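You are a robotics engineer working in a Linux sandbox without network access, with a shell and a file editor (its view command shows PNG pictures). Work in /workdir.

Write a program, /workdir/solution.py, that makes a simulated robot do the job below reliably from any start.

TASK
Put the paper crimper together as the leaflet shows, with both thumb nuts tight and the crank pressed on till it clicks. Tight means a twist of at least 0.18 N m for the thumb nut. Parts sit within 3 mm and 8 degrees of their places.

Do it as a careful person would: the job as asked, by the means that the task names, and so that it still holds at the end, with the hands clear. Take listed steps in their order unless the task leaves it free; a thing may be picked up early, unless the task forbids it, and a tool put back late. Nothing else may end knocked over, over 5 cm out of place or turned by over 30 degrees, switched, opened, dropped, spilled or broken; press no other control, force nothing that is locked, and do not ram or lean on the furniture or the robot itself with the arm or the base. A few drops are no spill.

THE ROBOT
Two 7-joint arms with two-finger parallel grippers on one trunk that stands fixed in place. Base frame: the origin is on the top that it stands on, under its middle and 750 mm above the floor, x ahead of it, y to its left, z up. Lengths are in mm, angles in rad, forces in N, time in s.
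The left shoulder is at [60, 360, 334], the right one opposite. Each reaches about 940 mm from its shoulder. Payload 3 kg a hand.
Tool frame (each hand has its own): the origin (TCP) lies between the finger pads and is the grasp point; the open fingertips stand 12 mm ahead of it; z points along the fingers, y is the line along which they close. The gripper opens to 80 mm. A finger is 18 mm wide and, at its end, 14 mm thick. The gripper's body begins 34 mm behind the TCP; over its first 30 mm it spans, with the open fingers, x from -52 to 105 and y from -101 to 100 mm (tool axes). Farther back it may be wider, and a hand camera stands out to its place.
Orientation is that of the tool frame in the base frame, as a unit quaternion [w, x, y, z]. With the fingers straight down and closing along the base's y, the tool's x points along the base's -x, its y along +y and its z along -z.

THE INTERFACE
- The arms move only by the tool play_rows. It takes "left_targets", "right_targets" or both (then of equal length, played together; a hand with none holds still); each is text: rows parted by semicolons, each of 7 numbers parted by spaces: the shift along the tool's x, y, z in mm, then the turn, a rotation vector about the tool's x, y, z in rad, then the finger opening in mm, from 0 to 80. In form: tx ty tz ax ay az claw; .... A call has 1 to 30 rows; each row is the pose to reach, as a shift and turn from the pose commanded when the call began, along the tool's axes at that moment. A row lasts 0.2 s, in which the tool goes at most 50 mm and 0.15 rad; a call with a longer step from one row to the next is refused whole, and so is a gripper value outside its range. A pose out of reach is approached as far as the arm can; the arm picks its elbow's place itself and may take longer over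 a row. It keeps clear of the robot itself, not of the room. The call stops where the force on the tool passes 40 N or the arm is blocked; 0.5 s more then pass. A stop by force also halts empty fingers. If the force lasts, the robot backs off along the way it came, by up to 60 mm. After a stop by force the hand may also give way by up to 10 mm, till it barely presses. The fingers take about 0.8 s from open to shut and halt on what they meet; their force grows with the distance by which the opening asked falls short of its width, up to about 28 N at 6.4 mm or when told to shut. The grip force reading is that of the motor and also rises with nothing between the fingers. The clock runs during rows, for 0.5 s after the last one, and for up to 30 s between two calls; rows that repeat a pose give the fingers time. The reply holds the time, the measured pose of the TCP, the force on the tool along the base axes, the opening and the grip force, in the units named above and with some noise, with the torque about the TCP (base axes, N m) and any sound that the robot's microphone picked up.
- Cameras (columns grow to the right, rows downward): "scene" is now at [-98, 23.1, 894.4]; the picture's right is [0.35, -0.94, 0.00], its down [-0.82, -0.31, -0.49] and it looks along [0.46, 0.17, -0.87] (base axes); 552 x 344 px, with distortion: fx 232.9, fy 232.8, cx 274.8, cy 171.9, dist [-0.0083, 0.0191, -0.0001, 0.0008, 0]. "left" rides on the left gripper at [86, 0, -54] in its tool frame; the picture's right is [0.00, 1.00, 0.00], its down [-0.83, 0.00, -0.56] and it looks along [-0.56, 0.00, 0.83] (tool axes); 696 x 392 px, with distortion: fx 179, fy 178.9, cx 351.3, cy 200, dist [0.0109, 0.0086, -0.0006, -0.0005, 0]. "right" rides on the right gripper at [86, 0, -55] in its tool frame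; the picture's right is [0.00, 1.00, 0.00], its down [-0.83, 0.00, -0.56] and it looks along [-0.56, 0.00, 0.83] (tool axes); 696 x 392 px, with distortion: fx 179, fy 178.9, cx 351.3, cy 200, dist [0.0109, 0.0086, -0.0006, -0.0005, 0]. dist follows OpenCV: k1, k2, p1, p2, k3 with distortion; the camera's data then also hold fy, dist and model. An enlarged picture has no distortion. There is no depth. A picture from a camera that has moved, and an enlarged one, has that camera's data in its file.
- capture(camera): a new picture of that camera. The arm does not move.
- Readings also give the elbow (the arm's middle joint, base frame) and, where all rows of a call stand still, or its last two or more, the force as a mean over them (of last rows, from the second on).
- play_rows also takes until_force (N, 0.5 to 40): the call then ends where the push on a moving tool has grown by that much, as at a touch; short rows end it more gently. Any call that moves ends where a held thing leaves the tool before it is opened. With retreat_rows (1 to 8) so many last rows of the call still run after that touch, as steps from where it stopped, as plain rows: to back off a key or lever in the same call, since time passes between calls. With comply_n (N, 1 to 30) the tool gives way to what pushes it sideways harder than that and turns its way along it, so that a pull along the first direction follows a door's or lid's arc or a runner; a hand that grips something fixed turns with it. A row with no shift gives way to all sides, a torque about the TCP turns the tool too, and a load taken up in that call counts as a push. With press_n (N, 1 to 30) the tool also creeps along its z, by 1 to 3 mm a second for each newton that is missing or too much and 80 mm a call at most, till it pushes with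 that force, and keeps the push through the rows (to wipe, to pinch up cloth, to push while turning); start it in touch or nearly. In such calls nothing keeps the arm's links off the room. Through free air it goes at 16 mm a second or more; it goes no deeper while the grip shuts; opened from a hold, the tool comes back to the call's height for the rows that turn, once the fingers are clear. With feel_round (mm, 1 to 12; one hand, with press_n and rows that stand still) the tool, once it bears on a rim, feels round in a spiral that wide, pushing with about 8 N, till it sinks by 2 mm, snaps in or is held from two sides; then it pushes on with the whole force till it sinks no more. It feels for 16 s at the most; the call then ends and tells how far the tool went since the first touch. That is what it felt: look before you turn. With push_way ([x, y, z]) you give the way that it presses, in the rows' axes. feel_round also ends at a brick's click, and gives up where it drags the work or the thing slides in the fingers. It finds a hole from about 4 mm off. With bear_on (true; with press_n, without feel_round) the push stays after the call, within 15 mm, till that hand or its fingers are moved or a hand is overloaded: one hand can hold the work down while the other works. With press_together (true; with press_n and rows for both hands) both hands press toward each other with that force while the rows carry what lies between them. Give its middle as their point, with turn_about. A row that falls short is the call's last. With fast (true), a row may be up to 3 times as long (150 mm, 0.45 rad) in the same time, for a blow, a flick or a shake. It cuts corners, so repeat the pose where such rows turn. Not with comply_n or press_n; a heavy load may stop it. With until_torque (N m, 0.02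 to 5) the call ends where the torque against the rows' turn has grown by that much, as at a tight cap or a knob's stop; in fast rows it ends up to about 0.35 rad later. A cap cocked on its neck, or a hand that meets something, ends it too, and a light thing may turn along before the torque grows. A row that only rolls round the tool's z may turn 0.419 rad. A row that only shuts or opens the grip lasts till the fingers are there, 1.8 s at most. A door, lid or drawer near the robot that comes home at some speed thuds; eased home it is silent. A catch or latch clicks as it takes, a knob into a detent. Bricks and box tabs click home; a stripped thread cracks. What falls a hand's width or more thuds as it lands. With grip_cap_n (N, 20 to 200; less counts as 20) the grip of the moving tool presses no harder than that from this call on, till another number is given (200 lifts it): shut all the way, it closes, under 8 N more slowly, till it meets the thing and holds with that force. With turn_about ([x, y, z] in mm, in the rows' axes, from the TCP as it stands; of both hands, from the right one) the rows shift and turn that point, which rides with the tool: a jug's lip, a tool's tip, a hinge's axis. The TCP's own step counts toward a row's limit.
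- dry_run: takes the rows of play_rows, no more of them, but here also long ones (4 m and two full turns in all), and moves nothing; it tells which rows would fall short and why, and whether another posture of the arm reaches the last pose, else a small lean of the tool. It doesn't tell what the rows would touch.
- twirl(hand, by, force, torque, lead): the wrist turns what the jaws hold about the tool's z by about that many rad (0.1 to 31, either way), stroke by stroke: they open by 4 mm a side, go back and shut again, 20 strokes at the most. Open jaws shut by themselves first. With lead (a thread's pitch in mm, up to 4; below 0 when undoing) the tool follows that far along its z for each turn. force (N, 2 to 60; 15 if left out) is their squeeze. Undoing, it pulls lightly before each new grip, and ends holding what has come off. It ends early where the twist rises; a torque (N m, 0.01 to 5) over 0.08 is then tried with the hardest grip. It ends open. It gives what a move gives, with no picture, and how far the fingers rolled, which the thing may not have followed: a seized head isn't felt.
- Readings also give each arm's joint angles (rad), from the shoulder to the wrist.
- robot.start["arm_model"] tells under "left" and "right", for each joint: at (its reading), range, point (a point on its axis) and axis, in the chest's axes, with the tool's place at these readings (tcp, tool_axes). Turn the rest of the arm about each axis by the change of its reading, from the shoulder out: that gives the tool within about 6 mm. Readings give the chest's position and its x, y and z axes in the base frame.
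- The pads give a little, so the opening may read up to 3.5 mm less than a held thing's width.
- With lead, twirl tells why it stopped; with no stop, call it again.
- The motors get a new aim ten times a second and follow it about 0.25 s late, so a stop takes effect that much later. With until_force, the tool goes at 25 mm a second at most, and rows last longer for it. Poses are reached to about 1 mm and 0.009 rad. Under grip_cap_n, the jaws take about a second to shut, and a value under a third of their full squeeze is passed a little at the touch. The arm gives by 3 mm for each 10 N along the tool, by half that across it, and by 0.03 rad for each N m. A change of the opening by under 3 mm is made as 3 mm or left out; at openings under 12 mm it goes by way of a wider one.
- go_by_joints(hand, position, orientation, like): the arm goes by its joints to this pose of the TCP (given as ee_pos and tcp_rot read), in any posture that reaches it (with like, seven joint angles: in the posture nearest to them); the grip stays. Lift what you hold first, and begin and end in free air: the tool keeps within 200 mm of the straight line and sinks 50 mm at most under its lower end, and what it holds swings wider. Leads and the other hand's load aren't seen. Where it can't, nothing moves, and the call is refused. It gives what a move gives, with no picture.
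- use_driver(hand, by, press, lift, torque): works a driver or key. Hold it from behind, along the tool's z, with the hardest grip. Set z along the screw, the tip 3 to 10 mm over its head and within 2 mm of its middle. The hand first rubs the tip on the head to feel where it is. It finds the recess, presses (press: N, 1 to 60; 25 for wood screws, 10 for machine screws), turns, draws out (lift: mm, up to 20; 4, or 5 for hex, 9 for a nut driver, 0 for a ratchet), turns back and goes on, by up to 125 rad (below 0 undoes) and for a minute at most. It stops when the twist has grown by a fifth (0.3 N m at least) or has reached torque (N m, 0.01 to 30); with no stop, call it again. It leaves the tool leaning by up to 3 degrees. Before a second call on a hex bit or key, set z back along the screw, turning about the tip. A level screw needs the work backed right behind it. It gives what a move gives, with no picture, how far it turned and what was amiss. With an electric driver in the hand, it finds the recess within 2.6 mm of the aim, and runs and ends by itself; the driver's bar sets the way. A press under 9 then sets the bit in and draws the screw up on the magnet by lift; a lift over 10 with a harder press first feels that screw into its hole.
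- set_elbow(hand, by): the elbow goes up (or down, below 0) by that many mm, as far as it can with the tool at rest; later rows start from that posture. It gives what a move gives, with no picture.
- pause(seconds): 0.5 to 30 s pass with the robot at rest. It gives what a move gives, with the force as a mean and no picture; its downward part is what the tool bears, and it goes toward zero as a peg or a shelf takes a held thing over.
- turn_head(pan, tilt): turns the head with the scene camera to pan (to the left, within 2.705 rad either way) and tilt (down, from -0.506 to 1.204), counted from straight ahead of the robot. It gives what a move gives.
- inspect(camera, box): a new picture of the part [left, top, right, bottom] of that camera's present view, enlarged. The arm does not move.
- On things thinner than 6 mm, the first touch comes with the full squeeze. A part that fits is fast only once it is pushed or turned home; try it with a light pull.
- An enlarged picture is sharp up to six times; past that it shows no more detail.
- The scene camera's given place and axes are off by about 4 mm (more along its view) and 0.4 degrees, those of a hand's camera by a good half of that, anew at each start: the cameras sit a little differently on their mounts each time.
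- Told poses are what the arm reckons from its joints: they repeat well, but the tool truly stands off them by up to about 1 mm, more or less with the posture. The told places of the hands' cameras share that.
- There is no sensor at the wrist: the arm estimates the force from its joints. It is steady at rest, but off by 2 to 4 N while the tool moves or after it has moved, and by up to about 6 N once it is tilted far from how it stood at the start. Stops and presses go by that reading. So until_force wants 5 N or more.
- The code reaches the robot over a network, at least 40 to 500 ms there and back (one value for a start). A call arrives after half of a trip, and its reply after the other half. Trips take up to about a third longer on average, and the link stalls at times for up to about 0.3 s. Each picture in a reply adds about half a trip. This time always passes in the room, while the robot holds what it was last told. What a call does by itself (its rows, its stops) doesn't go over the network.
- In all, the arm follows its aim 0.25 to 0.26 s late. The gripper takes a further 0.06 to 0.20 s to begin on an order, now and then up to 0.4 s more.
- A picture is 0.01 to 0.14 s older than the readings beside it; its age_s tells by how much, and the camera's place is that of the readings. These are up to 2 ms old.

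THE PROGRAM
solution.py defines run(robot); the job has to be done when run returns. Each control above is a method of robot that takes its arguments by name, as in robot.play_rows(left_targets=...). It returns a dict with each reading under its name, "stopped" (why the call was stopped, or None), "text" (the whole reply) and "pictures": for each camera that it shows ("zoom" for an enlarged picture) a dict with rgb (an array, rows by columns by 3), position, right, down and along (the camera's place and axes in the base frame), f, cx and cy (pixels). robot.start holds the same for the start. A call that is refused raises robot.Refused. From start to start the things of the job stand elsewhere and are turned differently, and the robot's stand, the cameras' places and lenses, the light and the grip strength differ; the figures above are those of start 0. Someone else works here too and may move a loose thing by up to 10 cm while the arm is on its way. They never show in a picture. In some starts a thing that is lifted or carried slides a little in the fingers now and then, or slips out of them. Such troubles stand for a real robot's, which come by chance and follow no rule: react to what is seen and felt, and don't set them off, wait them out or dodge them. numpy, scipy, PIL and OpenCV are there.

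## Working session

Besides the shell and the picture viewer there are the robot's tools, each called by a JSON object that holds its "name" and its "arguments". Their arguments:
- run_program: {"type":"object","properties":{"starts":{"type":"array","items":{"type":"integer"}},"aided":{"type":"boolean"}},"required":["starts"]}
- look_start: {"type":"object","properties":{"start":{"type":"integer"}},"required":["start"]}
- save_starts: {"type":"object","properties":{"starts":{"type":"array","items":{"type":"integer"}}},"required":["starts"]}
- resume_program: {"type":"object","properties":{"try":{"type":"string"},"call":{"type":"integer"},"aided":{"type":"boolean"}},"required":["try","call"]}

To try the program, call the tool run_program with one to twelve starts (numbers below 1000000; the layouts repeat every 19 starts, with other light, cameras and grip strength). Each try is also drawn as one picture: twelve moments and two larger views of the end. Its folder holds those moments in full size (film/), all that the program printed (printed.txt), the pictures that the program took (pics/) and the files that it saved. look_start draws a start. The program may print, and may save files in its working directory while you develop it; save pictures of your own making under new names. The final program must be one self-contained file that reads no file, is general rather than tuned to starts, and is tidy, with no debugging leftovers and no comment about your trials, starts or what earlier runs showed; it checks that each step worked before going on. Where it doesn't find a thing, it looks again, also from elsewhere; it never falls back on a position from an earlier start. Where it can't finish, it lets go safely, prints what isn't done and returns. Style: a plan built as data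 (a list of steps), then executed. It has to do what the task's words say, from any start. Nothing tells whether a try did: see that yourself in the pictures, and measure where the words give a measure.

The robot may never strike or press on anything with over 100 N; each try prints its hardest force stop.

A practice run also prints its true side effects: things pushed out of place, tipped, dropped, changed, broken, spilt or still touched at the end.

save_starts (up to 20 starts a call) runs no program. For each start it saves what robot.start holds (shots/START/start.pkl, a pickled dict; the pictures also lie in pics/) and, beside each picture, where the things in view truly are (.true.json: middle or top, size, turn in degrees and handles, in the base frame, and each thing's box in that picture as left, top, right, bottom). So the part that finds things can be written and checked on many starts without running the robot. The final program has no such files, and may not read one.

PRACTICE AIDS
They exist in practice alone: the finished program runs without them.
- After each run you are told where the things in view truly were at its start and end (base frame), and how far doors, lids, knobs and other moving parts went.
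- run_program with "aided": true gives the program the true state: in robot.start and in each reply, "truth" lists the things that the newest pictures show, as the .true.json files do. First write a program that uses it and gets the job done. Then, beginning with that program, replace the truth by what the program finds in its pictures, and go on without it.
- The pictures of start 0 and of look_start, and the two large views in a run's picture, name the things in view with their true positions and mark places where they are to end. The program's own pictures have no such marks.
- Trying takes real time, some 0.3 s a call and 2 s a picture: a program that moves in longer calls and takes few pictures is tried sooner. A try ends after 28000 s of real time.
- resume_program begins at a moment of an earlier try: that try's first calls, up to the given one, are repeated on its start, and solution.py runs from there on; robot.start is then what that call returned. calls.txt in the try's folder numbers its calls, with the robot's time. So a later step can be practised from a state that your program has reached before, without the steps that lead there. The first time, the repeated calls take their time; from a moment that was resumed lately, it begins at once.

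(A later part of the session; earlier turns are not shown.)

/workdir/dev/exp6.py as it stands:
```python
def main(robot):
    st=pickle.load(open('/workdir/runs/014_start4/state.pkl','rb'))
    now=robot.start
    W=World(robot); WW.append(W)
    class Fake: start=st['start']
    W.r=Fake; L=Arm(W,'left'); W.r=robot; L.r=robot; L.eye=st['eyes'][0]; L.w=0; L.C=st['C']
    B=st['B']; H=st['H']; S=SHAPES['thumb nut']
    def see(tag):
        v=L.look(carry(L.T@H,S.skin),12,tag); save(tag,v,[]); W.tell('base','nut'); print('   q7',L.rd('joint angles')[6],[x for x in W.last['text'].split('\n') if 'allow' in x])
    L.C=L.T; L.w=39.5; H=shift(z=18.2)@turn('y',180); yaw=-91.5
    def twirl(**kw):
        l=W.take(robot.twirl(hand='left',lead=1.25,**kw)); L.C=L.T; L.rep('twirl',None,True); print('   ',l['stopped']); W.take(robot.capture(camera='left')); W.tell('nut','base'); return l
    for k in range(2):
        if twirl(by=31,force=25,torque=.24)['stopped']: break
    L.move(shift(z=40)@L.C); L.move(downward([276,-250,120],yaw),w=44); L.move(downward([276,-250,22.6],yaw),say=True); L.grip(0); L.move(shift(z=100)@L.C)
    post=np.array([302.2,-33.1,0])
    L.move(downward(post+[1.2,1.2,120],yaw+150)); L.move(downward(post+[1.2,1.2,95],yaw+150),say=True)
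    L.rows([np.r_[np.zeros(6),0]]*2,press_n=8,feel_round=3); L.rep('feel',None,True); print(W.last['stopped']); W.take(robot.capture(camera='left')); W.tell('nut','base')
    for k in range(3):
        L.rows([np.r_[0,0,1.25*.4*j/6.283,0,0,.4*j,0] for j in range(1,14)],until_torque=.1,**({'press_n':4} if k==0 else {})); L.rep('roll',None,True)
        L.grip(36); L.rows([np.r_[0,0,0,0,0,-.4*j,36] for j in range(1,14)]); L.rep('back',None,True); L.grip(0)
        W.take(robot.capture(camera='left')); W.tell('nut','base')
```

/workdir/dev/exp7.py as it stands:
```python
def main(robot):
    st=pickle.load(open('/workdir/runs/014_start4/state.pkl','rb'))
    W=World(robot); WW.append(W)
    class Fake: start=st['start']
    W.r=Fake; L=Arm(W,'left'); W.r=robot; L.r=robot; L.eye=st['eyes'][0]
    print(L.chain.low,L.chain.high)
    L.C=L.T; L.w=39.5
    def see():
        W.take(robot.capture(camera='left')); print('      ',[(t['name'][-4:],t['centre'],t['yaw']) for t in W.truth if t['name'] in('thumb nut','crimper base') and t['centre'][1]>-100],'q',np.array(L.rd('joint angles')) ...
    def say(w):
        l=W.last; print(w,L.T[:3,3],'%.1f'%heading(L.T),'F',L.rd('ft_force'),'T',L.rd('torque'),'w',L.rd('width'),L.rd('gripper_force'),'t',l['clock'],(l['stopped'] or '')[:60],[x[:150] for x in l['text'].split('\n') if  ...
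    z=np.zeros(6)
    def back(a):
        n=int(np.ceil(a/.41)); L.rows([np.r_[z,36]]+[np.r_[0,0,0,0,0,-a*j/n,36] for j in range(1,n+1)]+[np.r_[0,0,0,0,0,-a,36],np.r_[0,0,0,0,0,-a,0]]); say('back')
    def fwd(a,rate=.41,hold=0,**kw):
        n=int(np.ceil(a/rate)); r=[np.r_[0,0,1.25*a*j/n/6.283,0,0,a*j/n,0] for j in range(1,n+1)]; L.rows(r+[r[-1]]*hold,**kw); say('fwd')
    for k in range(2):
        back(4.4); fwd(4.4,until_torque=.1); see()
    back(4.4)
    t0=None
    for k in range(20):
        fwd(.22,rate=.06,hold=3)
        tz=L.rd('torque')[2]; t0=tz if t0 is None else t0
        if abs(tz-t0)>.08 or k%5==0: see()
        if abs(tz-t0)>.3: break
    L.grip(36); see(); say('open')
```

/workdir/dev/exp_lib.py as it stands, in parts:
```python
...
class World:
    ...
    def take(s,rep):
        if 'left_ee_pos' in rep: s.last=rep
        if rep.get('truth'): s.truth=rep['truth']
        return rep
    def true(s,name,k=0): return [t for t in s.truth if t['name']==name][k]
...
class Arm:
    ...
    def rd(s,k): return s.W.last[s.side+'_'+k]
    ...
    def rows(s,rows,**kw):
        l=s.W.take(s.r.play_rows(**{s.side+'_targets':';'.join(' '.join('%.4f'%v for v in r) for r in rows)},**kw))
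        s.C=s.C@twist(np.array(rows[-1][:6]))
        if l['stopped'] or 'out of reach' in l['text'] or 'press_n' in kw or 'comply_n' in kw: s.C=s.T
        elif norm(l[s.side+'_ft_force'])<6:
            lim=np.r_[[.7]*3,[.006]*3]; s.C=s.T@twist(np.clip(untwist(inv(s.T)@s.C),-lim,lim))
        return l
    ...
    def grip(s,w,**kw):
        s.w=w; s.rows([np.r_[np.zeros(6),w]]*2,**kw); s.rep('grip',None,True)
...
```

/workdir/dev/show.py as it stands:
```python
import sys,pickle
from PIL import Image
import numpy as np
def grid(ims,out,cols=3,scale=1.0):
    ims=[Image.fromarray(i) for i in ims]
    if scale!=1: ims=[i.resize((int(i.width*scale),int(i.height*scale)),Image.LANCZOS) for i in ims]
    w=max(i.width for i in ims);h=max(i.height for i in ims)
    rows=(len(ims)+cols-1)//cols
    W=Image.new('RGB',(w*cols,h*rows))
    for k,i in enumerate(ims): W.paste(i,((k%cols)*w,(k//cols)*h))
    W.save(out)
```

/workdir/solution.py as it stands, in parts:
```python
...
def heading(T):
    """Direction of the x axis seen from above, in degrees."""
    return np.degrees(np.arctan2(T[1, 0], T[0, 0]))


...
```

```bash
cd /workdir; cat runs/019_start4/printed.txt | cut -c1-260 | head -24
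```

```text
[-2.86 -1.73 -2.86  0.1  -2.86 -0.58 -3.65] [2.86 1.73 2.86 3.04 2.86 3.12 2.08]
back [305.9  96.   84.2] -164.0 F [0.5, -1.2, -0.4] T [-0.1, -0.04, -0.07] w 26.9 34.9 t 288.3  []
fwd [306.   96.1  83.9] 111.2 F [1.2, -2.4, 0.8] T [0.18, -0.01, -0.09] w 26.9 34.8 t 290.1 stopped in row 5 (left hand): the torque grew by the amount  []
       [('base', [304.0, 32.0, 38.0], -92.0), (' nut', [306.0, 96.0, 74.0], -74.0)] q [ 0.38  0.07  0.41  2.84 -0.14  0.25 -0.28]
back [306.1  95.4  84.1] -56.5 F [1.8, 0.0, 0.1] T [-0.06, 0.12, -0.11] w 36.0 0.1 t 294.9  ['left hand out of reach, approached as far as the arm can: row 10 (row 10: joint 7 at its end (1 is at the shoulder); short by 0.0 mm and 0.244 rad)']
fwd [305.7  96.5  84.2] -80.3 F [0.8, -0.4, 0.2] T [0.07, -0.07, 0.15] w 26.9 34.7 t 295.9 stopped in row 3 (left hand): the torque grew by the amount  []
       [('base', [304.0, 32.0, 38.0], -92.0), (' nut', [306.0, 96.0, 74.0], -85.0)] q [ 2.5   0.89 -1.39  2.71  1.38  0.89  1.66]
back [305.7  96.5  84. ] -55.8 F [1.2, -1.0, 1.0] T [0.18, 0.08, -0.02] w 36.0 0.1 t 297.5  ['left hand out of reach, approached as far as the arm can: row 3 (row 3: joint 7 at its end (1 is at the shoulder); short by 0.0 mm and 0.384 rad)']
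fwd [305.7  96.4  84. ] -68.7 F [0.5, -0.7, 1.4] T [0.04, 0.02, -0.06] w 25.2 35.0 t 299.5  []
       [('base', [304.0, 32.0, 38.0], -92.0), (' nut', [306.0, 96.0, 74.0], -91.0)] q [ 2.5   0.93 -1.4   2.71  1.41  0.93  1.85]
fwd [305.8  96.4  84. ] -81.1 F [1.8, 1.6, 0.0] T [-0.2, 0.02, 0.05] w 25.2 34.8 t 301.7  []
       [('base', [304.0, 32.0, 38.0], -92.0), (' nut', [306.0, 96.0, 74.0], -103.0)] q [ 2.5   0.92 -1.4   2.71  1.4   0.92  1.64]
fwd [305.8  96.4  83.9] -93.6 F [2.1, 1.8, 0.0] T [-0.19, 0.17, -0.11] w 25.2 35.2 t 303.8  []
fwd [305.9  96.4  83.9] -106.3 F [-0.6, 1.7, 1.6] T [-0.14, -0.19, 0.05] w 25.2 34.8 t 305.8  []
       [('base', [304.0, 32.0, 38.0], -92.0), (' nut', [306.0, 96.0, 73.0], -128.0)] q [ 2.5   0.88 -1.39  2.71  1.38  0.88  1.21]
fwd [306.   96.4  83.8] -119.2 F [-0.9, 1.1, 2.1] T [-0.15, -0.2, -0.03] w 25.2 35.4 t 308.0  []
fwd [306.   96.3  83.8] -131.7 F [-0.5, -0.5, 1.4] T [0.02, -0.04, -0.03] w 25.2 35.0 t 310.0  []
       [('base', [304.0, 32.0, 38.0], -92.0), (' nut', [306.0, 96.0, 73.0], -154.0)] q [ 2.48  0.84 -1.38  2.71  1.36  0.84  0.77]
fwd [306.1  96.3  83.8] -144.3 F [-0.1, -0.2, 0.5] T [-0.05, -0.09, -0.01] w 25.2 35.5 t 312.1  []
fwd [306.1  96.2  83.7] -156.8 F [-0.8, 0.4, 2.5] T [-0.1, -0.22, 0.07] w 25.2 35.1 t 314.2  []
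       [('base', [304.0, 32.0, 38.0], -92.0), (' nut', [306.0, 96.0, 73.0], -179.0)] q [ 2.48  0.8  -1.38  2.72  1.34  0.81  0.34]
fwd [306.2  96.2  83.7] -169.6 F [-0.1, 0.1, 1.3] T [0.05, -0.07, -0.04] w 25.2 35.2 t 317.1  []
fwd [306.1  96.1  83.7] 178.1 F [-0.1, -0.6, -0.6] T [0.04, -0.16, 0.06] w 25.2 35.3 t 319.1  []
       [('base', [304.0, 32.0, 38.0], -92.0), (' nut', [306.0, 96.0, 73.0], 156.0)] q [ 2.46  0.75 -1.37  2.72  1.31  0.77 -0.09]
```

```bash
cd /workdir; python - <<'E'
s=open('dev/exp7.py').read()
a=s.index('    for k in range(2):')
s=s[:a]+'''    for k in range(3):
        back(3.8); fwd(3.8); see()
    back(3.6)
    l=W.take(robot.twirl(hand='left',by=20,force=20,torque=.25,lead=1.25)); L.C=L.T; say('twirl'); print([x for x in l['text'].split('\\n') if not x.startswith(('left','right','chest','head'))]); see()
    def tz():
        r=[W.take(robot.pause(seconds=.5))['left_torque'][2] for _ in range(6)]; return '%.3f +-%.3f'%(np.mean(r),np.std(r))
    L.w=L.rd('width'); back(1.0); print('tz',tz())
    for k in range(5):
        fwd(.06,rate=.03,hold=1); print('tz',tz()); see()
    L.grip(36); see()
'''
open('dev/exp7.py','w').write(s)
E
cat src/10* src/20* src/30* src/50* dev/exp_lib.py dev/exp7.py > solution.py
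```

```text
(no output)
```

{"name": "resume_program", "arguments": {"try": "017_start4", "call": 185, "aided": true}}

```text
start 4: the program ran to its end; ended at 399 s after 61 calls; force stops 0; side effects: none; picture: runs/020_start4/film.png
truly, at the start (base frame, mm): crimper base middle [304.0, 32.0, 38.0], turned -92.0 degrees; idler roller middle [230.0, 265.0, 30.0], turned 146.0 degrees; drive roller middle [251.0, 166.0, 38.0], turned -84.0 degrees; spacer sleeve middle [336.0, -244.0, 26.0], turned 3.0 degrees; spacer sleeve middle [355.0, -99.0, 26.0], turned -11.0 degrees; bridge plate middle [360.0, 245.0, 22.0], turned -90.0 degrees; thumb nut middle [216.0, -157.0, 13.0], turned 156.0 degrees; thumb nut middle [276.0, -250.0, 13.0], turned -19.0 degrees; crank middle [406.0, -224.0, 12.0], turned 45.0 degrees; glue nozzle middle [530.0, -395.0, 169.0], turned to 120.0 degrees (shut 0.0, open 120.0); glue bottle collar middle [530.0, -395.0, 150.0], turned -128.0 degrees; crimper leaflet middle [539.0, 44.0, 133.0], turned -93.0 degrees; glue bottle middle [530.0, -395.0, 78.0], turned -128.0 degrees; narrow three-petal cone middle [650.0, -360.0, 27.0], its own corners [[624.0, -332.0, 2.0], [638.0, -398.0, 2.0], [675.0, -388.0, 2.0], [680.0, -333.0, 1.0]], 67% lying open; flattened three-petal cone middle [650.0, -260.0, 12.0], its own corners [[642.0, -239.0, 1.0], [615.0, -288.0, 0.0], [701.0, -304.0, 5.0], [647.0, -239.0, 3.0]], 64% lying open; wide three-petal cone middle [650.0, -460.0, 18.0], its own corners [[614.0, -426.0, 16.0], [622.0, -500.0, 9.0], [641.0, -500.0, 30.0], [675.0, -454.0, 3.0]], 52% lying open
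truly, at the end (base frame, mm): crimper base middle [303.0, 34.0, 38.0], turned -91.0 degrees; idler roller middle [304.0, 55.0, 41.0], turned 115.0 degrees; drive roller middle [303.0, 13.0, 49.0], turned -53.0 degrees; spacer sleeve middle [304.0, 98.0, 35.0], turned -22.0 degrees; bridge plate middle [303.0, 35.0, 59.0], turned -91.0 degrees; thumb nut middle [304.0, 98.0, 70.0], turned -88.0 degrees; thumb nut middle [276.0, -250.0, 13.0], turned -19.0 degrees; crank middle [406.0, -224.0, 12.0], turned 45.0 degrees; roller board middle [315.0, 245.0, 11.0], turned -90.0 degrees; crimper leaflet middle [539.0, 44.0, 133.0], turned -93.0 degrees; fittings board middle [302.0, -169.0, 12.0], turned -95.0 degrees; paper calyx middle [289.0, 451.0, 17.0], its own corners [[267.0, 472.0, 0.0], [262.0, 437.0, 0.0], [294.0, 422.0, 0.0], [302.0, 478.0, 0.0]], 100% lying open; large paper leaf middle [307.0, 535.0, 3.0], its own corners [[284.0, 542.0, 9.0], [294.0, 502.0, 3.0], [329.0, 526.0, 8.0], [315.0, 577.0, 1.0]], 100% lying open
truly, parts that move: glue nozzle turns from 0 (shut) to 120 (open) degrees: 120 at the start, 120 to 120 on the way, 120 at the end
5.6 t 297.9  []
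       [('base', [304.0, 32.0, 38.0], -92.0), (' nut', [306.0, 96.0, 72.0], -80.0)] q [ 0.01  0.1   0.74  2.83 -0.29  0.25 -3.1 ]
back [305.9  96.1  82.4] 161.4 F [0.4, -0.4, 0.3] T [-0.06, -0.04, -0.04] w 25.5 35.4 t 302.5  []
fwd [305.7  96.8  81.6] -56.4 F [-1.6, 0.5, 2.2] T [-0.05, -0.02, 0.08] w 25.2 35.2 t 305.1  []
       [('base', [304.0, 32.0, 38.0], -92.0), (' nut', [306.0, 96.0, 72.0], 57.0)] q [-0.01  0.1   0.76  2.83 -0.31  0.25 -3.08]
back [305.9  96.6  81.8] 150.0 F [0.1, -2.3, 2.2] T [0.13, -0.05, 0.01] w 26.9 34.8 t 309.2  []
twirl [304.2  98.1  81.2] 27.9 F [-0.1, -0.8, 0.7] T [0.04, 0.05, -0.07] w 42.7 0.1 t 349.1 the twist at the wrist rose to the torque asked for []
['clock: 349.1', 'fingers rolled: 8.709', 'strokes: 5', 'stopped: the twist at the wrist rose to the torque asked for']
       [('base', [303.0, 34.0, 38.0], -91.0), (' nut', [304.0, 98.0, 70.0], -83.0)] q [ 0.07  0.09  0.68  2.84 -0.25  0.24 -1.66]
back [304.2  98.6  81.3] 85.1 F [-2.3, -0.9, 0.2] T [0.15, -0.1, -0.11] w 26.6 35.5 t 351.8  []
tz -0.173 +-0.055
fwd [304.3  98.5  81.3] 81.7 F [-0.6, -0.4, 1.0] T [0.09, -0.18, -0.22] w 25.9 35.3 t 359.5  []
tz -0.230 +-0.018
       [('base', [303.0, 34.0, 38.0], -91.0), (' nut', [304.0, 98.0, 70.0], -82.0)] q [ 0.21  0.08  0.56  2.85 -0.19  0.23 -0.76]
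fwd [304.3  98.4  81.3] 78.1 F [0.6, -0.8, 0.8] T [0.1, -0.05, -0.18] w 25.5 35.2 t 367.5  []
tz -0.107 +-0.026
       [('base', [303.0, 34.0, 38.0], -91.0), (' nut', [304.0, 98.0, 70.0], -81.0)] q [ 0.2   0.08  0.57  2.85 -0.2   0.23 -0.82]
fwd [304.3  98.5  81.2] 75.7 F [1.1, 0.4, 2.0] T [0.12, 0.09, 0.2] w 25.2 35.4 t 375.4  []
tz 0.012 +-0.057
       [('base', [303.0, 34.0, 38.0], -91.0), (' nut', [304.0, 98.0, 70.0], -82.0)] q [ 0.2   0.08  0.57  2.85 -0.2   0.24 -0.87]
fwd [304.3  98.4  81.2] 72.2 F [0.8, 2.9, 1.5] T [-0.08, -0.18, 0.21] w 25.2 35.2 t 383.4  []
tz 0.108 +-0.060
       [('base', [303.0, 34.0, 38.0], -91.0), (' nut', [304.0, 98.0, 70.0], -85.0)] q [ 0.19  0.08  0.58  2.84 -0.21  0.24 -0.92]
fwd [304.3  98.3  81.2] 68.9 F [1.2, 0.7, 1.1] T [-0.16, -0.17, 0.28] w 25.5 35.1 t 391.3  []
tz 0.135 +-0.028
       [('base', [303.0, 34.0, 38.0], -91.0), (' nut', [304.0, 98.0, 70.0], -88.0)] q [ 0.18  0.08  0.58  2.84 -0.21  0.24 -0.97]
l grip [304.4  98.3  81.2]  F [1.2, 0.0, 1.0] T [0.03, 0.0, -0.02] w 36.4 0.0 t 399.2  
       [('base', [303.0, 34.0, 38.0], -91.0), (' nut', [304.0, 98.0, 70.0], -88.0)] q [ 0.18  0.08  0.58  2.84 -0.21  0.24 -0.98]
```

```bash
cd /workdir; cat runs/020_start4/printed.txt | cut -c1-600 | head -18
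```

```text
[-2.86 -1.73 -2.86  0.1  -2.86 -0.58 -3.65] [2.86 1.73 2.86 3.04 2.86 3.12 2.08]
back [306.2  96.   83.9] 161.6 F [0.4, 0.7, 0.5] T [-0.17, 0.03, -0.12] w 25.9 34.5 t 288.3  []
fwd [306.2  96.2  83.2] -56.5 F [-0.3, -0.7, 0.3] T [0.01, -0.12, 0.06] w 25.2 34.8 t 290.9  []
       [('base', [304.0, 32.0, 38.0], -92.0), (' nut', [306.0, 96.0, 73.0], 146.0)] q [ 0.02  0.09  0.74  2.83 -0.27  0.25 -3.11]
back [305.7  96.5  83.5] 161.7 F [0.2, -1.1, 1.1] T [0.01, 0.12, -0.05] w 25.5 34.7 t 295.3  []
fwd [306.   95.8  82.5] -56.8 F [-2.5, -1.5, 3.3] T [-0.19, -0.17, -0.14] w 25.5 35.6 t 297.9  []
       [('base', [304.0, 32.0, 38.0], -92.0), (' nut', [306.0, 96.0, 72.0], -80.0)] q [ 0.01  0.1   0.74  2.83 -0.29  0.25 -3.1 ]
back [305.9  96.1  82.4] 161.4 F [0.4, -0.4, 0.3] T [-0.06, -0.04, -0.04] w 25.5 35.4 t 302.5  []
fwd [305.7  96.8  81.6] -56.4 F [-1.6, 0.5, 2.2] T [-0.05, -0.02, 0.08] w 25.2 35.2 t 305.1  []
       [('base', [304.0, 32.0, 38.0], -92.0), (' nut', [306.0, 96.0, 72.0], 57.0)] q [-0.01  0.1   0.76  2.83 -0.31  0.25 -3.08]
back [305.9  96.6  81.8] 150.0 F [0.1, -2.3, 2.2] T [0.13, -0.05, 0.01] w 26.9 34.8 t 309.2  []
twirl [304.2  98.1  81.2] 27.9 F [-0.1, -0.8, 0.7] T [0.04, 0.05, -0.07] w 42.7 0.1 t 349.1 the twist at the wrist rose to the torque asked for []
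['clock: 349.1', 'fingers rolled: 8.709', 'strokes: 5', 'stopped: the twist at the wrist rose to the torque asked for']
       [('base', [303.0, 34.0, 38.0], -91.0), (' nut', [304.0, 98.0, 70.0], -83.0)] q [ 0.07  0.09  0.68  2.84 -0.25  0.24 -1.66]
back [304.2  98.6  81.3] 85.1 F [-2.3, -0.9, 0.2] T [0.15, -0.1, -0.11] w 26.6 35.5 t 351.8  []
tz -0.173 +-0.055
fwd [304.3  98.5  81.3] 81.7 F [-0.6, -0.4, 1.0] T [0.09, -0.18, -0.22] w 25.9 35.3 t 359.5  []
tz -0.230 +-0.018
```

```bash
cd /workdir; python - <<'E'
s=open('dev/exp7.py').read()
a=s.index('    for k in range(3):')
s=s[:a]+'''    def tz():
        r=[W.take(robot.pause(seconds=.5))['left_torque'][2] for _ in range(5)]; return np.mean(r)
    for k in range(4):
        back(3.8); fwd(3.8)
    back(3.7); fwd(1.0); L.grip(36); L.rows([np.r_[0,0,0,0,0,-.3*j,36] for j in (1,2,3,3,3)]); print('open',tz(),tz()); L.grip(0)
    for k in range(22):
        a=.15 if k<40 else .08
        L.rows([np.r_[0,0,0,0,0,a*j/2,0] for j in (1,2)]); t=tz()
        W.take(robot.capture(camera='left')); print('%.1f tz %.2f'%(heading(L.T),t),L.rd('ft_force'),[(t['centre'],t['yaw']) for t in W.truth if t['name'] in('thumb nut','crimper base') and t['centre'][1]>-100],[x for x in W.last['text'].split('\\n') if 'sound' in x or 'heard' in x])
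        if t>.8: break
    L.grip(36); print('open',tz()); see()
'''
open('dev/exp7.py','w').write(s)
E
cat src/10* src/20* src/30* src/50* dev/exp_lib.py dev/exp7.py > solution.py
```

```text
(no output)
```

{"name": "resume_program", "arguments": {"try": "017_start4", "call": 185, "aided": true}}

```text
start 4: the program ran to its end; ended at 487 s after 184 calls; force stops 0; side effects: none; picture: runs/021_start4/film.png
truly, at the start (base frame, mm): crimper base middle [304.0, 32.0, 38.0], turned -92.0 degrees; idler roller middle [230.0, 265.0, 30.0], turned 146.0 degrees; drive roller middle [251.0, 166.0, 38.0], turned -84.0 degrees; spacer sleeve middle [336.0, -244.0, 26.0], turned 3.0 degrees; spacer sleeve middle [355.0, -99.0, 26.0], turned -11.0 degrees; bridge plate middle [360.0, 245.0, 22.0], turned -90.0 degrees; thumb nut middle [216.0, -157.0, 13.0], turned 156.0 degrees; thumb nut middle [276.0, -250.0, 13.0], turned -19.0 degrees; crank middle [406.0, -224.0, 12.0], turned 45.0 degrees; glue nozzle middle [530.0, -395.0, 169.0], turned to 120.0 degrees (shut 0.0, open 120.0); glue bottle collar middle [530.0, -395.0, 150.0], turned -128.0 degrees; crimper leaflet middle [539.0, 44.0, 133.0], turned -93.0 degrees; glue bottle middle [530.0, -395.0, 78.0], turned -128.0 degrees; narrow three-petal cone middle [650.0, -360.0, 27.0], its own corners [[624.0, -332.0, 2.0], [638.0, -398.0, 2.0], [675.0, -388.0, 2.0], [680.0, -333.0, 1.0]], 67% lying open; flattened three-petal cone middle [650.0, -260.0, 12.0], its own corners [[642.0, -239.0, 1.0], [615.0, -288.0, 0.0], [701.0, -304.0, 5.0], [647.0, -239.0, 3.0]], 64% lying open; wide three-petal cone middle [650.0, -460.0, 18.0], its own corners [[614.0, -426.0, 16.0], [622.0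, -500.0, 9.0], [641.0, -500.0, 30.0], [675.0, -454.0, 3.0]], 52% lying open
truly, at the end (base frame, mm): crimper base middle [304.0, 33.0, 38.0], turned -92.0 degrees; idler roller middle [305.0, 54.0, 41.0], turned 114.0 degrees; drive roller middle [303.0, 12.0, 49.0], turned -53.0 degrees; spacer sleeve middle [302.0, -31.0, 36.0], turned -12.0 degrees; spacer sleeve middle [305.0, 97.0, 36.0], turned -23.0 degrees; bridge plate middle [304.0, 33.0, 59.0], turned -91.0 degrees; thumb nut middle [306.0, 97.0, 70.0], turned -62.0 degrees; thumb nut middle [276.0, -250.0, 13.0], turned -19.0 degrees; crank middle [406.0, -224.0, 12.0], turned 45.0 degrees; roller board middle [315.0, 245.0, 11.0], turned -90.0 degrees; crimper leaflet middle [539.0, 44.0, 133.0], turned -93.0 degrees; fittings board middle [302.0, -169.0, 12.0], turned -95.0 degrees; paper calyx middle [289.0, 451.0, 17.0], its own corners [[267.0, 472.0, 0.0], [262.0, 437.0, 0.0], [294.0, 422.0, 0.0], [302.0, 478.0, 0.0]], 100% lying open; large paper leaf middle [307.0, 535.0, 3.0], its own corners [[284.0, 542.0, 9.0], [294.0, 502.0, 3.0], [329.0, 526.0, 8.0], [315.0, 577.0, 1.0]], 100% lying open
truly, parts that move: glue nozzle turns from 0 (shut) to 120 (open) degrees: 120 at the start, 120 to 120 on the way, 120 at the end
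.6, 1.3] T [-0.07, -0.03, 0.03] w 36.4 0.0 t 317.3  
open -0.034 -0.028000000000000004
l grip [305.9  96.6  80.2]  F [0.2, -1.7, 1.3] T [0.15, 0.05, -0.06] w 25.2 35.6 t 331.1  
141.5 tz -0.03 [0.5, -0.9, 0.3] [([304.0, 33.0, 38.0], -92.0), ([306.0, 97.0, 71.0], 119.0)] []
133.0 tz 0.04 [0.5, -3.0, 1.0] [([304.0, 33.0, 38.0], -92.0), ([306.0, 97.0, 71.0], 110.0)] []
124.6 tz -0.08 [1.2, 0.2, 2.4] [([304.0, 33.0, 38.0], -92.0), ([306.0, 97.0, 71.0], 102.0)] []
115.9 tz -0.05 [0.5, -0.1, 1.1] [([304.0, 33.0, 38.0], -92.0), ([306.0, 97.0, 70.0], 93.0)] []
106.8 tz 0.05 [0.4, 0.1, 0.4] [([304.0, 33.0, 38.0], -92.0), ([306.0, 97.0, 70.0], 84.0)] []
98.6 tz -0.01 [0.9, -0.1, 1.5] [([304.0, 33.0, 38.0], -92.0), ([306.0, 97.0, 70.0], 76.0)] []
90.2 tz 0.04 [-0.1, -1.0, 1.2] [([304.0, 33.0, 38.0], -92.0), ([306.0, 97.0, 70.0], 67.0)] []
81.4 tz 0.08 [1.7, -0.3, 1.7] [([304.0, 33.0, 38.0], -92.0), ([306.0, 97.0, 70.0], 59.0)] []
73.0 tz 0.02 [-0.4, -1.8, 1.1] [([304.0, 33.0, 38.0], -92.0), ([306.0, 97.0, 70.0], 50.0)] []
64.0 tz -0.04 [0.2, -0.7, 0.1] [([304.0, 33.0, 38.0], -92.0), ([306.0, 97.0, 70.0], 41.0)] []
55.5 tz -0.11 [-0.7, -0.2, 0.5] [([304.0, 33.0, 38.0], -92.0), ([306.0, 97.0, 70.0], 33.0)] []
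46.7 tz 0.07 [0.6, 0.0, 1.3] [([304.0, 33.0, 38.0], -92.0), ([306.0, 97.0, 70.0], 24.0)] []
38.4 tz 0.03 [-0.3, -0.1, 1.2] [([304.0, 33.0, 38.0], -92.0), ([306.0, 97.0, 70.0], 16.0)] []
29.9 tz 0.09 [-1.0, 0.5, 2.5] [([304.0, 33.0, 38.0], -92.0), ([306.0, 97.0, 70.0], 7.0)] []
21.2 tz -0.02 [0.8, -0.8, 1.3] [([304.0, 33.0, 38.0], -92.0), ([306.0, 97.0, 70.0], -2.0)] []
12.7 tz -0.07 [-0.6, -2.3, 0.3] [([304.0, 33.0, 38.0], -92.0), ([306.0, 97.0, 70.0], -10.0)] []
4.1 tz 0.04 [-0.2, -1.0, 1.2] [([304.0, 33.0, 38.0], -92.0), ([306.0, 97.0, 70.0], -19.0)] []
-4.5 tz -0.09 [-0.3, 2.7, -0.2] [([304.0, 33.0, 38.0], -92.0), ([306.0, 97.0, 70.0], -27.0)] []
-13.4 tz 0.06 [1.3, 4.5, 0.2] [([304.0, 33.0, 38.0], -92.0), ([306.0, 97.0, 70.0], -36.0)] []
-21.9 tz -0.01 [1.8, 4.7, -1.3] [([304.0, 33.0, 38.0], -92.0), ([306.0, 97.0, 71.0], -44.0)] []
-30.4 tz -0.00 [0.2, 3.9, -1.5] [([304.0, 33.0, 38.0], -92.0), ([306.0, 97.0, 71.0], -53.0)] []
-39.2 tz 0.01 [-0.1, 5.0, -0.6] [([304.0, 33.0, 38.0], -92.0), ([306.0, 97.0, 70.0], -62.0)] []
l grip [305.9  97.1  78.5]  F [0.8, 1.0, 0.0] T [-0.09, 0.0, 0.05] w 36.4 0.2 t 481.3  
open 0.052000000000000005
       [('base', [304.0, 33.0, 38.0], -92.0), (' nut', [306.0, 97.0, 70.0], -62.0)] q [-0.    0.12  0.74  2.83 -0.35  0.25 -2.75]
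```

```bash
cd /workdir; cat runs/021_start4/printed.txt | cut -c1-200 | sed -n 11,26p
```

```text
fwd [305.9  96.6  80. ] 98.1 F [0.2, 0.7, 2.7] T [-0.08, 0.07, 0.01] w 26.6 34.8 t 316.1  []
l grip [305.9  96.6  79.9]  F [0.5, 0.6, 1.3] T [-0.07, -0.03, 0.03] w 36.4 0.0 t 317.3  
open -0.034 -0.028000000000000004
l grip [305.9  96.6  80.2]  F [0.2, -1.7, 1.3] T [0.15, 0.05, -0.06] w 25.2 35.6 t 331.1  
141.5 tz -0.03 [0.5, -0.9, 0.3] [([304.0, 33.0, 38.0], -92.0), ([306.0, 97.0, 71.0], 119.0)] []
133.0 tz 0.04 [0.5, -3.0, 1.0] [([304.0, 33.0, 38.0], -92.0), ([306.0, 97.0, 71.0], 110.0)] []
124.6 tz -0.08 [1.2, 0.2, 2.4] [([304.0, 33.0, 38.0], -92.0), ([306.0, 97.0, 71.0], 102.0)] []
115.9 tz -0.05 [0.5, -0.1, 1.1] [([304.0, 33.0, 38.0], -92.0), ([306.0, 97.0, 70.0], 93.0)] []
106.8 tz 0.05 [0.4, 0.1, 0.4] [([304.0, 33.0, 38.0], -92.0), ([306.0, 97.0, 70.0], 84.0)] []
98.6 tz -0.01 [0.9, -0.1, 1.5] [([304.0, 33.0, 38.0], -92.0), ([306.0, 97.0, 70.0], 76.0)] []
90.2 tz 0.04 [-0.1, -1.0, 1.2] [([304.0, 33.0, 38.0], -92.0), ([306.0, 97.0, 70.0], 67.0)] []
81.4 tz 0.08 [1.7, -0.3, 1.7] [([304.0, 33.0, 38.0], -92.0), ([306.0, 97.0, 70.0], 59.0)] []
73.0 tz 0.02 [-0.4, -1.8, 1.1] [([304.0, 33.0, 38.0], -92.0), ([306.0, 97.0, 70.0], 50.0)] []
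64.0 tz -0.04 [0.2, -0.7, 0.1] [([304.0, 33.0, 38.0], -92.0), ([306.0, 97.0, 70.0], 41.0)] []
55.5 tz -0.11 [-0.7, -0.2, 0.5] [([304.0, 33.0, 38.0], -92.0), ([306.0, 97.0, 70.0], 33.0)] []
46.7 tz 0.07 [0.6, 0.0, 1.3] [([304.0, 33.0, 38.0], -92.0), ([306.0, 97.0, 70.0], 24.0)] []
```

```bash
cd /workdir; python - <<'E'
s=open('dev/exp7.py').read()
a=s.index('    for k in range(4):')
s=s[:a]+'''    for k in range(5):
        back(3.8); fwd(3.8)
    L.grip(36); L.rows([np.r_[0,0,0,0,0,-.3*j,36] for j in (1,2,3,4,5,6,7,8,8,8)]); L.grip(0)
    def tz():
        r=[W.last['left_torque'][2],W.take(robot.pause(seconds=.5))['left_torque'][2],W.take(robot.capture(camera='left'))['left_torque'][2]]; return np.mean(r)
    for k in range(22):
        a=.12 if k else .4
        L.rows([np.r_[0,0,0,0,0,a,0]]); snd=[x for x in W.last['text'].split('\\n') if not x.startswith(('left','right','chest','head','clock'))]; t=tz()
        print('%.1f tz %.2f'%(heading(L.T),t),L.rd('ft_force'),[(t['centre'],t['yaw']) for t in W.truth if t['name'] in('thumb nut','crimper base') and t['centre'][1]>-100],snd)
        if t>1: break
    L.grip(36); print('open',tz())
'''
s=s.replace("L.rows([np.r_[z,36]]+","L.rows([np.r_[z,36]]+").replace("; say('back')","").replace("; say('fwd')","")
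open('dev/exp7.py','w').write(s)
E
cat src/10* src/20* src/30* src/50* dev/exp_lib.py dev/exp7.py > solution.py
```

```text
(no output)
```

{"name": "resume_program", "arguments": {"try": "017_start4", "call": 185, "aided": true}}

```text
start 4: the program crashed; ended at 325 s after 16 calls; force stops 0; side effects: crimp nut is still touched; picture: runs/022_start4/film.png
truly, at the start (base frame, mm): crimper base middle [304.0, 32.0, 38.0], turned -92.0 degrees; idler roller middle [230.0, 265.0, 30.0], turned 146.0 degrees; drive roller middle [251.0, 166.0, 38.0], turned -84.0 degrees; spacer sleeve middle [336.0, -244.0, 26.0], turned 3.0 degrees; spacer sleeve middle [355.0, -99.0, 26.0], turned -11.0 degrees; bridge plate middle [360.0, 245.0, 22.0], turned -90.0 degrees; thumb nut middle [216.0, -157.0, 13.0], turned 156.0 degrees; thumb nut middle [276.0, -250.0, 13.0], turned -19.0 degrees; crank middle [406.0, -224.0, 12.0], turned 45.0 degrees; glue nozzle middle [530.0, -395.0, 169.0], turned to 120.0 degrees (shut 0.0, open 120.0); glue bottle collar middle [530.0, -395.0, 150.0], turned -128.0 degrees; crimper leaflet middle [539.0, 44.0, 133.0], turned -93.0 degrees; glue bottle middle [530.0, -395.0, 78.0], turned -128.0 degrees; narrow three-petal cone middle [650.0, -360.0, 27.0], its own corners [[624.0, -332.0, 2.0], [638.0, -398.0, 2.0], [675.0, -388.0, 2.0], [680.0, -333.0, 1.0]], 67% lying open; flattened three-petal cone middle [650.0, -260.0, 12.0], its own corners [[642.0, -239.0, 1.0], [615.0, -288.0, 0.0], [701.0, -304.0, 5.0], [647.0, -239.0, 3.0]], 64% lying open; wide three-petal cone middle [650.0, -460.0, 18.0], its own corners [[614.0, -426.0, 16.0], [622.0, -500.0, 9.0], [641.0, -500.0, 30.0], [675.0, -454.0,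 3.0]], 52% lying open
truly, at the end (base frame, mm): crimper base middle [304.0, 33.0, 38.0], turned -92.0 degrees; idler roller middle [305.0, 53.0, 41.0], turned 114.0 degrees; drive roller middle [303.0, 11.0, 49.0], turned -53.0 degrees; spacer sleeve middle [305.0, 96.0, 36.0], turned -23.0 degrees; bridge plate middle [304.0, 33.0, 59.0], turned -91.0 degrees; thumb nut middle [306.0, 97.0, 70.0], turned -54.0 degrees; thumb nut middle [276.0, -250.0, 13.0], turned -19.0 degrees; crank middle [406.0, -224.0, 12.0], turned 45.0 degrees; roller board middle [315.0, 245.0, 11.0], turned -90.0 degrees; crimper leaflet middle [539.0, 44.0, 133.0], turned -93.0 degrees; fittings board middle [302.0, -169.0, 12.0], turned -95.0 degrees; paper calyx middle [289.0, 451.0, 17.0], its own corners [[267.0, 472.0, 0.0], [262.0, 437.0, 0.0], [294.0, 422.0, 0.0], [302.0, 478.0, 0.0]], 100% lying open; large paper leaf middle [307.0, 535.0, 3.0], its own corners [[284.0, 542.0, 9.0], [294.0, 502.0, 3.0], [329.0, 526.0, 8.0], [315.0, 577.0, 1.0]], 100% lying open
truly, parts that move: glue nozzle turns from 0 (shut) to 120 (open) degrees: 120 at the start, 120 to 120 on the way, 120 at the end
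[-2.86 -1.73 -2.86  0.1  -2.86 -0.58 -3.65] [2.86 1.73 2.86 3.04 2.86 3.12 2.08]
l grip [305.8  96.7  80. ]  F [1.5, 1.0, 2.1] T [-0.16, 0.11, -0.01] w 36.4 0.1 t 318.7  
l grip [306.   96.7  79.4]  F [-0.9, 1.2, 2.0] T [-0.08, 0.01, -0.06] w 25.5 35.1 t 322.5  
Traceback (most recent call last):
  File "solution.py", line 510, in run
    try: main(robot)
         ~~~~^^^^^^^
  File "solution.py", line 538, in main
    L.rows([np.r_[0,0,0,0,0,a,0]]); snd=[x for x in W.last['text'].split('\n') if not x.startswith(('left','right','chest','head','clock'))]; t=tz()
                                                                                                                                                ~~^^
  File "solution.py", line 535, in tz
    r=[W.last['left_torque'][2],W.take(robot.pause(seconds=.5))['left_torque'][2],W.take(robot.capture(camera='left'))['left_torque'][2]]; return np.mean(r)
                                                                                  ~~~~~~~~~~~~~~~~~~~~~~~~~~~~~~~~~~~~^^^^^^^^^^^^^^^
KeyError: 'left_torque'
```

```bash
cd /workdir; cat runs/022_start4/printed.txt | cut -c1-200 | head -8
```

```text
[-2.86 -1.73 -2.86  0.1  -2.86 -0.58 -3.65] [2.86 1.73 2.86 3.04 2.86 3.12 2.08]
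l grip [305.8  96.7  80. ]  F [1.5, 1.0, 2.1] T [-0.16, 0.11, -0.01] w 36.4 0.1 t 318.7  
l grip [306.   96.7  79.4]  F [-0.9, 1.2, 2.0] T [-0.08, 0.01, -0.06] w 25.5 35.1 t 322.5  
Traceback (most recent call last):
```

```bash
cd /workdir; sed -i "s/,W.take(robot.capture(camera='left'))\['left_torque'\]\[2\]\]; return/]; W.take(robot.capture(camera='left')); return/; s/for k in range(22):/for k in range(16):/" dev/exp7.py; grep -n "def tz" -A1 dev/exp7.py; cat src/10* src/20* src/30* src/50* dev/exp_lib.py dev/exp7.py > solution.py
```

```text
17:    def tz():
18-        r=[W.take(robot.pause(seconds=.5))['left_torque'][2] for _ in range(5)]; return np.mean(r)
--
22:    def tz():
23-        r=[W.last['left_torque'][2],W.take(robot.pause(seconds=.5))['left_torque'][2]]; W.take(robot.capture(camera='left')); return np.mean(r)
```

{"name": "resume_program", "arguments": {"try": "017_start4", "call": 185, "aided": true}}

```text
start 4: the program ran to its end; ended at 359 s after 64 calls; force stops 0; side effects: none; picture: runs/023_start4/film.png
truly, at the start (base frame, mm): crimper base middle [304.0, 32.0, 38.0], turned -92.0 degrees; idler roller middle [230.0, 265.0, 30.0], turned 146.0 degrees; drive roller middle [251.0, 166.0, 38.0], turned -84.0 degrees; spacer sleeve middle [336.0, -244.0, 26.0], turned 3.0 degrees; spacer sleeve middle [355.0, -99.0, 26.0], turned -11.0 degrees; bridge plate middle [360.0, 245.0, 22.0], turned -90.0 degrees; thumb nut middle [216.0, -157.0, 13.0], turned 156.0 degrees; thumb nut middle [276.0, -250.0, 13.0], turned -19.0 degrees; crank middle [406.0, -224.0, 12.0], turned 45.0 degrees; glue nozzle middle [530.0, -395.0, 169.0], turned to 120.0 degrees (shut 0.0, open 120.0); glue bottle collar middle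 [530.0, -395.0, 150.0], turned -128.0 degrees; crimper leaflet middle [539.0, 44.0, 133.0], turned -93.0 degrees; glue bottle middle [530.0, -395.0, 78.0], turned -128.0 degrees; narrow three-petal cone middle [650.0, -360.0, 27.0], its own corners [[624.0, -332.0, 2.0], [638.0, -398.0, 2.0], [675.0, -388.0, 2.0], [680.0, -333.0, 1.0]], 67% lying open; flattened three-petal cone middle [650.0, -260.0, 12.0], its own corners [[642.0, -239.0, 1.0], [615.0, -288.0, 0.0], [701.0, -304.0, 5.0], [647.0, -239.0, 3.0]], 64% lying open; wide three-petal cone middle [650.0, -460.0, 18.0], its own corners [[614.0, -426.0, 16.0], [622.0, -500.0, 9.0], [641.0, -500.0, 30.0], [675.0, -454.0, 3.0]], 52% lying open
truly, at the end (base frame, mm): crimper base middle [304.0, 33.0, 38.0], turned -92.0 degrees; idler roller middle [305.0, 54.0, 41.0], turned 114.0 degrees; drive roller middle [303.0, 12.0, 49.0], turned -54.0 degrees; spacer sleeve middle [301.0, -31.0, 36.0], turned -12.0 degrees; spacer sleeve middle [305.0, 97.0, 35.0], turned -23.0 degrees; bridge plate middle [303.0, 33.0, 59.0], turned -92.0 degrees; thumb nut middle [306.0, 97.0, 70.0], turned -97.0 degrees; thumb nut middle [276.0, -250.0, 13.0], turned -19.0 degrees; crank middle [406.0, -224.0, 12.0], turned 45.0 degrees; roller board middle [315.0, 245.0, 11.0], turned -90.0 degrees; crimper leaflet middle [539.0, 44.0, 133.0], turned -93.0 degrees; fittings board middle [302.0, -169.0, 12.0], turned -95.0 degrees; paper calyx middle [289.0, 451.0, 17.0], its own corners [[267.0, 472.0, 0.0], [262.0, 437.0, 0.0], [294.0, 422.0, 0.0], [302.0, 478.0, 0.0]], 100% lying open; large paper leaf middle [307.0, 535.0, 3.0], its own corners [[284.0, 542.0, 9.0], [294.0, 502.0, 3.0], [329.0, 526.0, 8.0], [315.0, 577.0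, 1.0]], 100% lying open
truly, parts that move: glue nozzle turns from 0 (shut) to 120 (open) degrees: 120 at the start, 120 to 120 on the way, 120 at the end
[-2.86 -1.73 -2.86  0.1  -2.86 -0.58 -3.65] [2.86 1.73 2.86 3.04 2.86 3.12 2.08]
l grip [305.8  96.4  79.4]  F [-0.7, -0.6, 0.3] T [0.15, -0.13, 0.05] w 36.4 0.0 t 319.6  
l grip [305.6  96.2  79.6]  F [0.4, 1.5, -0.3] T [-0.13, 0.1, 0.01] w 25.2 35.1 t 323.4  
58.3 tz 0.04 [-0.1, 0.5, 0.6] [([304.0, 33.0, 38.0], -92.0), ([306.0, 97.0, 70.0], -54.0)] []
51.7 tz 0.10 [-1.0, 0.2, 1.3] [([304.0, 33.0, 38.0], -92.0), ([306.0, 97.0, 70.0], -61.0)] []
44.7 tz 0.06 [0.5, -0.8, 0.5] [([304.0, 33.0, 38.0], -92.0), ([306.0, 97.0, 70.0], -68.0)] []
37.9 tz 0.03 [0.3, -2.1, 1.6] [([304.0, 33.0, 38.0], -92.0), ([306.0, 97.0, 70.0], -74.0)] []
31.1 tz 0.24 [-0.8, -1.7, 1.1] [([304.0, 33.0, 38.0], -92.0), ([306.0, 97.0, 70.0], -81.0)] []
24.2 tz 0.23 [0.3, 0.1, 1.2] [([304.0, 33.0, 38.0], -92.0), ([306.0, 97.0, 70.0], -87.0)] []
17.5 tz 0.27 [1.7, 0.5, -0.5] [([304.0, 33.0, 38.0], -92.0), ([306.0, 97.0, 70.0], -93.0)] []
10.9 tz 0.47 [-0.2, -0.1, 1.6] [([304.0, 33.0, 38.0], -92.0), ([306.0, 97.0, 70.0], -96.0)] []
3.7 tz 0.35 [-1.5, 0.0, 1.7] [([304.0, 33.0, 38.0], -92.0), ([306.0, 97.0, 70.0], -96.0)] []
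-3.4 tz 0.27 [1.0, 0.0, 1.0] [([304.0, 33.0, 38.0], -92.0), ([306.0, 97.0, 70.0], -97.0)] []
-10.4 tz 0.01 [1.7, 1.0, 3.1] [([304.0, 33.0, 38.0], -92.0), ([306.0, 97.0, 70.0], -97.0)] []
-17.7 tz -0.14 [0.2, -0.1, 1.9] [([304.0, 33.0, 38.0], -92.0), ([306.0, 97.0, 70.0], -96.0)] []
-24.5 tz -0.11 [-0.3, 0.5, 3.1] [([304.0, 33.0, 38.0], -92.0), ([306.0, 97.0, 70.0], -96.0)] []
-30.5 tz 0.23 [0.8, -1.3, 1.7] [([304.0, 33.0, 38.0], -92.0), ([306.0, 97.0, 70.0], -96.0)] []
-37.4 tz 0.29 [0.9, 0.0, 1.8] [([304.0, 33.0, 38.0], -92.0), ([306.0, 97.0, 70.0], -97.0)] []
-44.7 tz 0.15 [1.1, -1.4, 2.1] [([304.0, 33.0, 38.0], -92.0), ([306.0, 97.0, 70.0], -97.0)] []
l grip [305.7  96.5  79.2]  F [-0.2, -0.9, 2.2] T [0.02, 0.0, -0.04] w 36.0 0.1 t 357.9  
open -0.04
```

```bash
cd /workdir; cat runs/023_start4/printed.txt | cut -c1-200 | head -6
```

```text
[-2.86 -1.73 -2.86  0.1  -2.86 -0.58 -3.65] [2.86 1.73 2.86 3.04 2.86 3.12 2.08]
l grip [305.8  96.4  79.4]  F [-0.7, -0.6, 0.3] T [0.15, -0.13, 0.05] w 36.4 0.0 t 319.6  
l grip [305.6  96.2  79.6]  F [0.4, 1.5, -0.3] T [-0.13, 0.1, 0.01] w 25.2 35.1 t 323.4  
58.3 tz 0.04 [-0.1, 0.5, 0.6] [([304.0, 33.0, 38.0], -92.0), ([306.0, 97.0, 70.0], -54.0)] []
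51.7 tz 0.10 [-1.0, 0.2, 1.3] [([304.0, 33.0, 38.0], -92.0), ([306.0, 97.0, 70.0], -61.0)] []
44.7 tz 0.06 [0.5, -0.8, 0.5] [([304.0, 33.0, 38.0], -92.0), ([306.0, 97.0, 70.0], -68.0)] []
```

```bash
cd /workdir
python - <<'E'
import pickle,glob
for f in ['005_start2','007_start8','007_start9','007_start16','008_start7','014_start4']:
    L=pickle.load(open('runs/%s/log.pkl'%f,'rb'))
    print(f,[(i,x.get('tag')) for i,x in enumerate(L)])
E
grep -h -o "w [0-9.]* [0-9][0-9]\.[0-9]" runs/0*/printed.txt | awk '{print $3}' | sort -n | uniq -c | awk '{printf "%s ",$2}' | cut -c1-600
```

```text
005_start2 [(0, 'full'), (1, 'tile'), (2, 'tile'), (3, 'tile'), (4, 'tile'), (5, 'tile'), (6, 'tile'), (7, 'base'), (8, 'basez'), (9, 'base'), (10, 'base'), (11, 'idler roller'), (12, 'idler roller'), (13, 'drive roller'), (14, 'drive roller'), (15, 'bridge plate'), (16, 'bridge plate'), (17, 'base'), (18, 'basez'), (19, 'base'), (20, 'base'), (21, 'spacer sleeve0'), (22, 'spacer sleeve0'), (23, 'spacer sleeve1'), (24, 'spacer sleeve1'), (25, 'thumb nut0'), (26, 'thumb nut0'), (27, 'thumb nut1'), (28, 'thumb nut1'), (29, 'crank'), (30, 'crank')]
007_start8 [(0, 'full'), (1, 'tile'), (2, 'tile'), (3, 'tile'), (4, 'tile'), (5, 'tile'), (6, 'tile'), (7, 'base'), (8, 'base'), (9, 'base'), (10, 'idler roller'), (11, 'idler roller'), (12, 'drive roller'), (13, 'drive roller'), (14, 'bridge plate'), (15, 'bridge plate'), (16, 'base'), (17, 'base'), (18, 'base'), (19, 'spacer sleeve0'), (20, 'spacer sleeve0'), (21, 'spacer sleeve1'), (22, 'spacer sleeve1'), (23, 'thumb nut0'), (24, 'thumb nut0'), (25, 'thumb nut1'), (26, 'thumb nut1'), (27, 'crank'), (28, 'crank')]
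007_start9 [(0, 'full'), (1, 'tile'), (2, 'tile'), (3, 'tile'), (4, 'tile'), (5, 'tile'), (6, 'tile'), (7, 'base'), (8, 'base'), (9, 'base'), (10, 'idler roller'), (11, 'idler roller'), (12, 'drive roller'), (13, 'drive roller'), (14, 'bridge plate'), (15, 'bridge plate'), (16, 'base'), (17, 'base'), (18, 'base'), (19, 'spacer sleeve0'), (20, 'spacer sleeve0'), (21, 'spacer sleeve1'), (22, 'spacer sleeve1'), (23, 'thumb nut0'), (24, 'thumb nut0'), (25, 'thumb nut1'), (26, 'thumb nut1'), (27, 'crank'), (28, 'crank')]
007_start16 [(0, 'full'), (1, 'tile'), (2, 'tile'), (3, 'tile'), (4, 'tile'), (5, 'tile'), (6, 'tile'), (7, 'base'), (8, 'base'), (9, 'base'), (10, 'idler roller'), (11, 'idler roller'), (12, 'drive roller'), (13, 'drive roller'), (14, 'bridge plate'), (15, 'bridge plate'), (16, 'base'), (17, 'base'), (18, 'base'), (19, 'spacer sleeve0'), (20, 'spacer sleeve0'), (21, 'spacer sleeve1'), (22, 'spacer sleeve1'), (23, 'thumb nut0'), (24, 'thumb nut0'), (25, 'thumb nut1'), (26, 'thumb nut1'), (27, 'crank'), (28, 'crank')]
008_start7 [(0, 'base'), (1, 'base'), (2, 'base'), (3, 'base'), (4, 'base'), (5, 'pads'), (6, 'idler roller'), (7, 'idler roller'), (8, 'held'), (9, 'base'), (10, 'base'), (11, 'base'), (12, 'base'), (13, 'idler roller'), (14, 'drive roller'), (15, 'drive roller'), (16, 'held'), (17, 'base'), (18, 'drive roller'), (19, 'base')]
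014_start4 [(0, 'base'), (1, 'base'), (2, 'base'), (3, 'pads'), (4, 'idler roller'), (5, 'idler roller'), (6, 'held'), (7, 'base'), (8, 'base'), (9, 'base'), (10, 'idler roller'), (11, 'drive roller'), (12, 'drive roller'), (13, 'held'), (14, 'base'), (15, 'drive roller'), (16, 'base'), (17, 'base'), (18, 'base'), (19, 'pads'), (20, 'sleeve'), (21, 'sleeve'), (22, 'held'), (23, 'base'), (24, 'sleeve'), (25, 'sleeve'), (26, 'sleeve'), (27, 'held'), (28, 'base'), (29, 'sleeve'), (30, 'bridge'), (31, 'bridge'), (32, 'held'), (33, 'base'), (34, 'bridge'), (35, 'thumb nut'), (36, 'thumb nut'), (37, 'held'), (38, 'base')]
19.6 19.8 19.9 20.1 20.2 20.9 22.0 24.4 24.9 25.2 25.8 26.0 26.2 26.3 26.4 26.5 26.8 27.1 27.2 27.3 27.4 27.6 27.7 27.9 28.1 28.2 28.3 28.4 28.5 28.6 28.7 28.8 28.9 29.0 29.1 34.2 34.3 34.4 34.5 34.6 34.7 34.8 34.9 35.0 35.1 35.2 35.3 35.4 35.5 35.6 36.4 36.5 36.6 36.8 36.9 37.0 37.1 37.2 37.3 37.4 37.6 37.7 
```

```bash
cd /workdir; python - <<'E'
import pickle,sys; sys.path.insert(0,'dev')
from show import grid
g=lambda f,i: pickle.load(open('runs/%s/log.pkl'%f,'rb'))[i]['rgb']
grid([g('014_start4',15),g('014_start4',34),g('005_start2',29),g('005_start2',30),g('007_start16',27),g('007_start16',28),g('007_start9',27),g('007_start8',28)],'dev/m1.png',2,1)
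E
```

```text
(no output)
```

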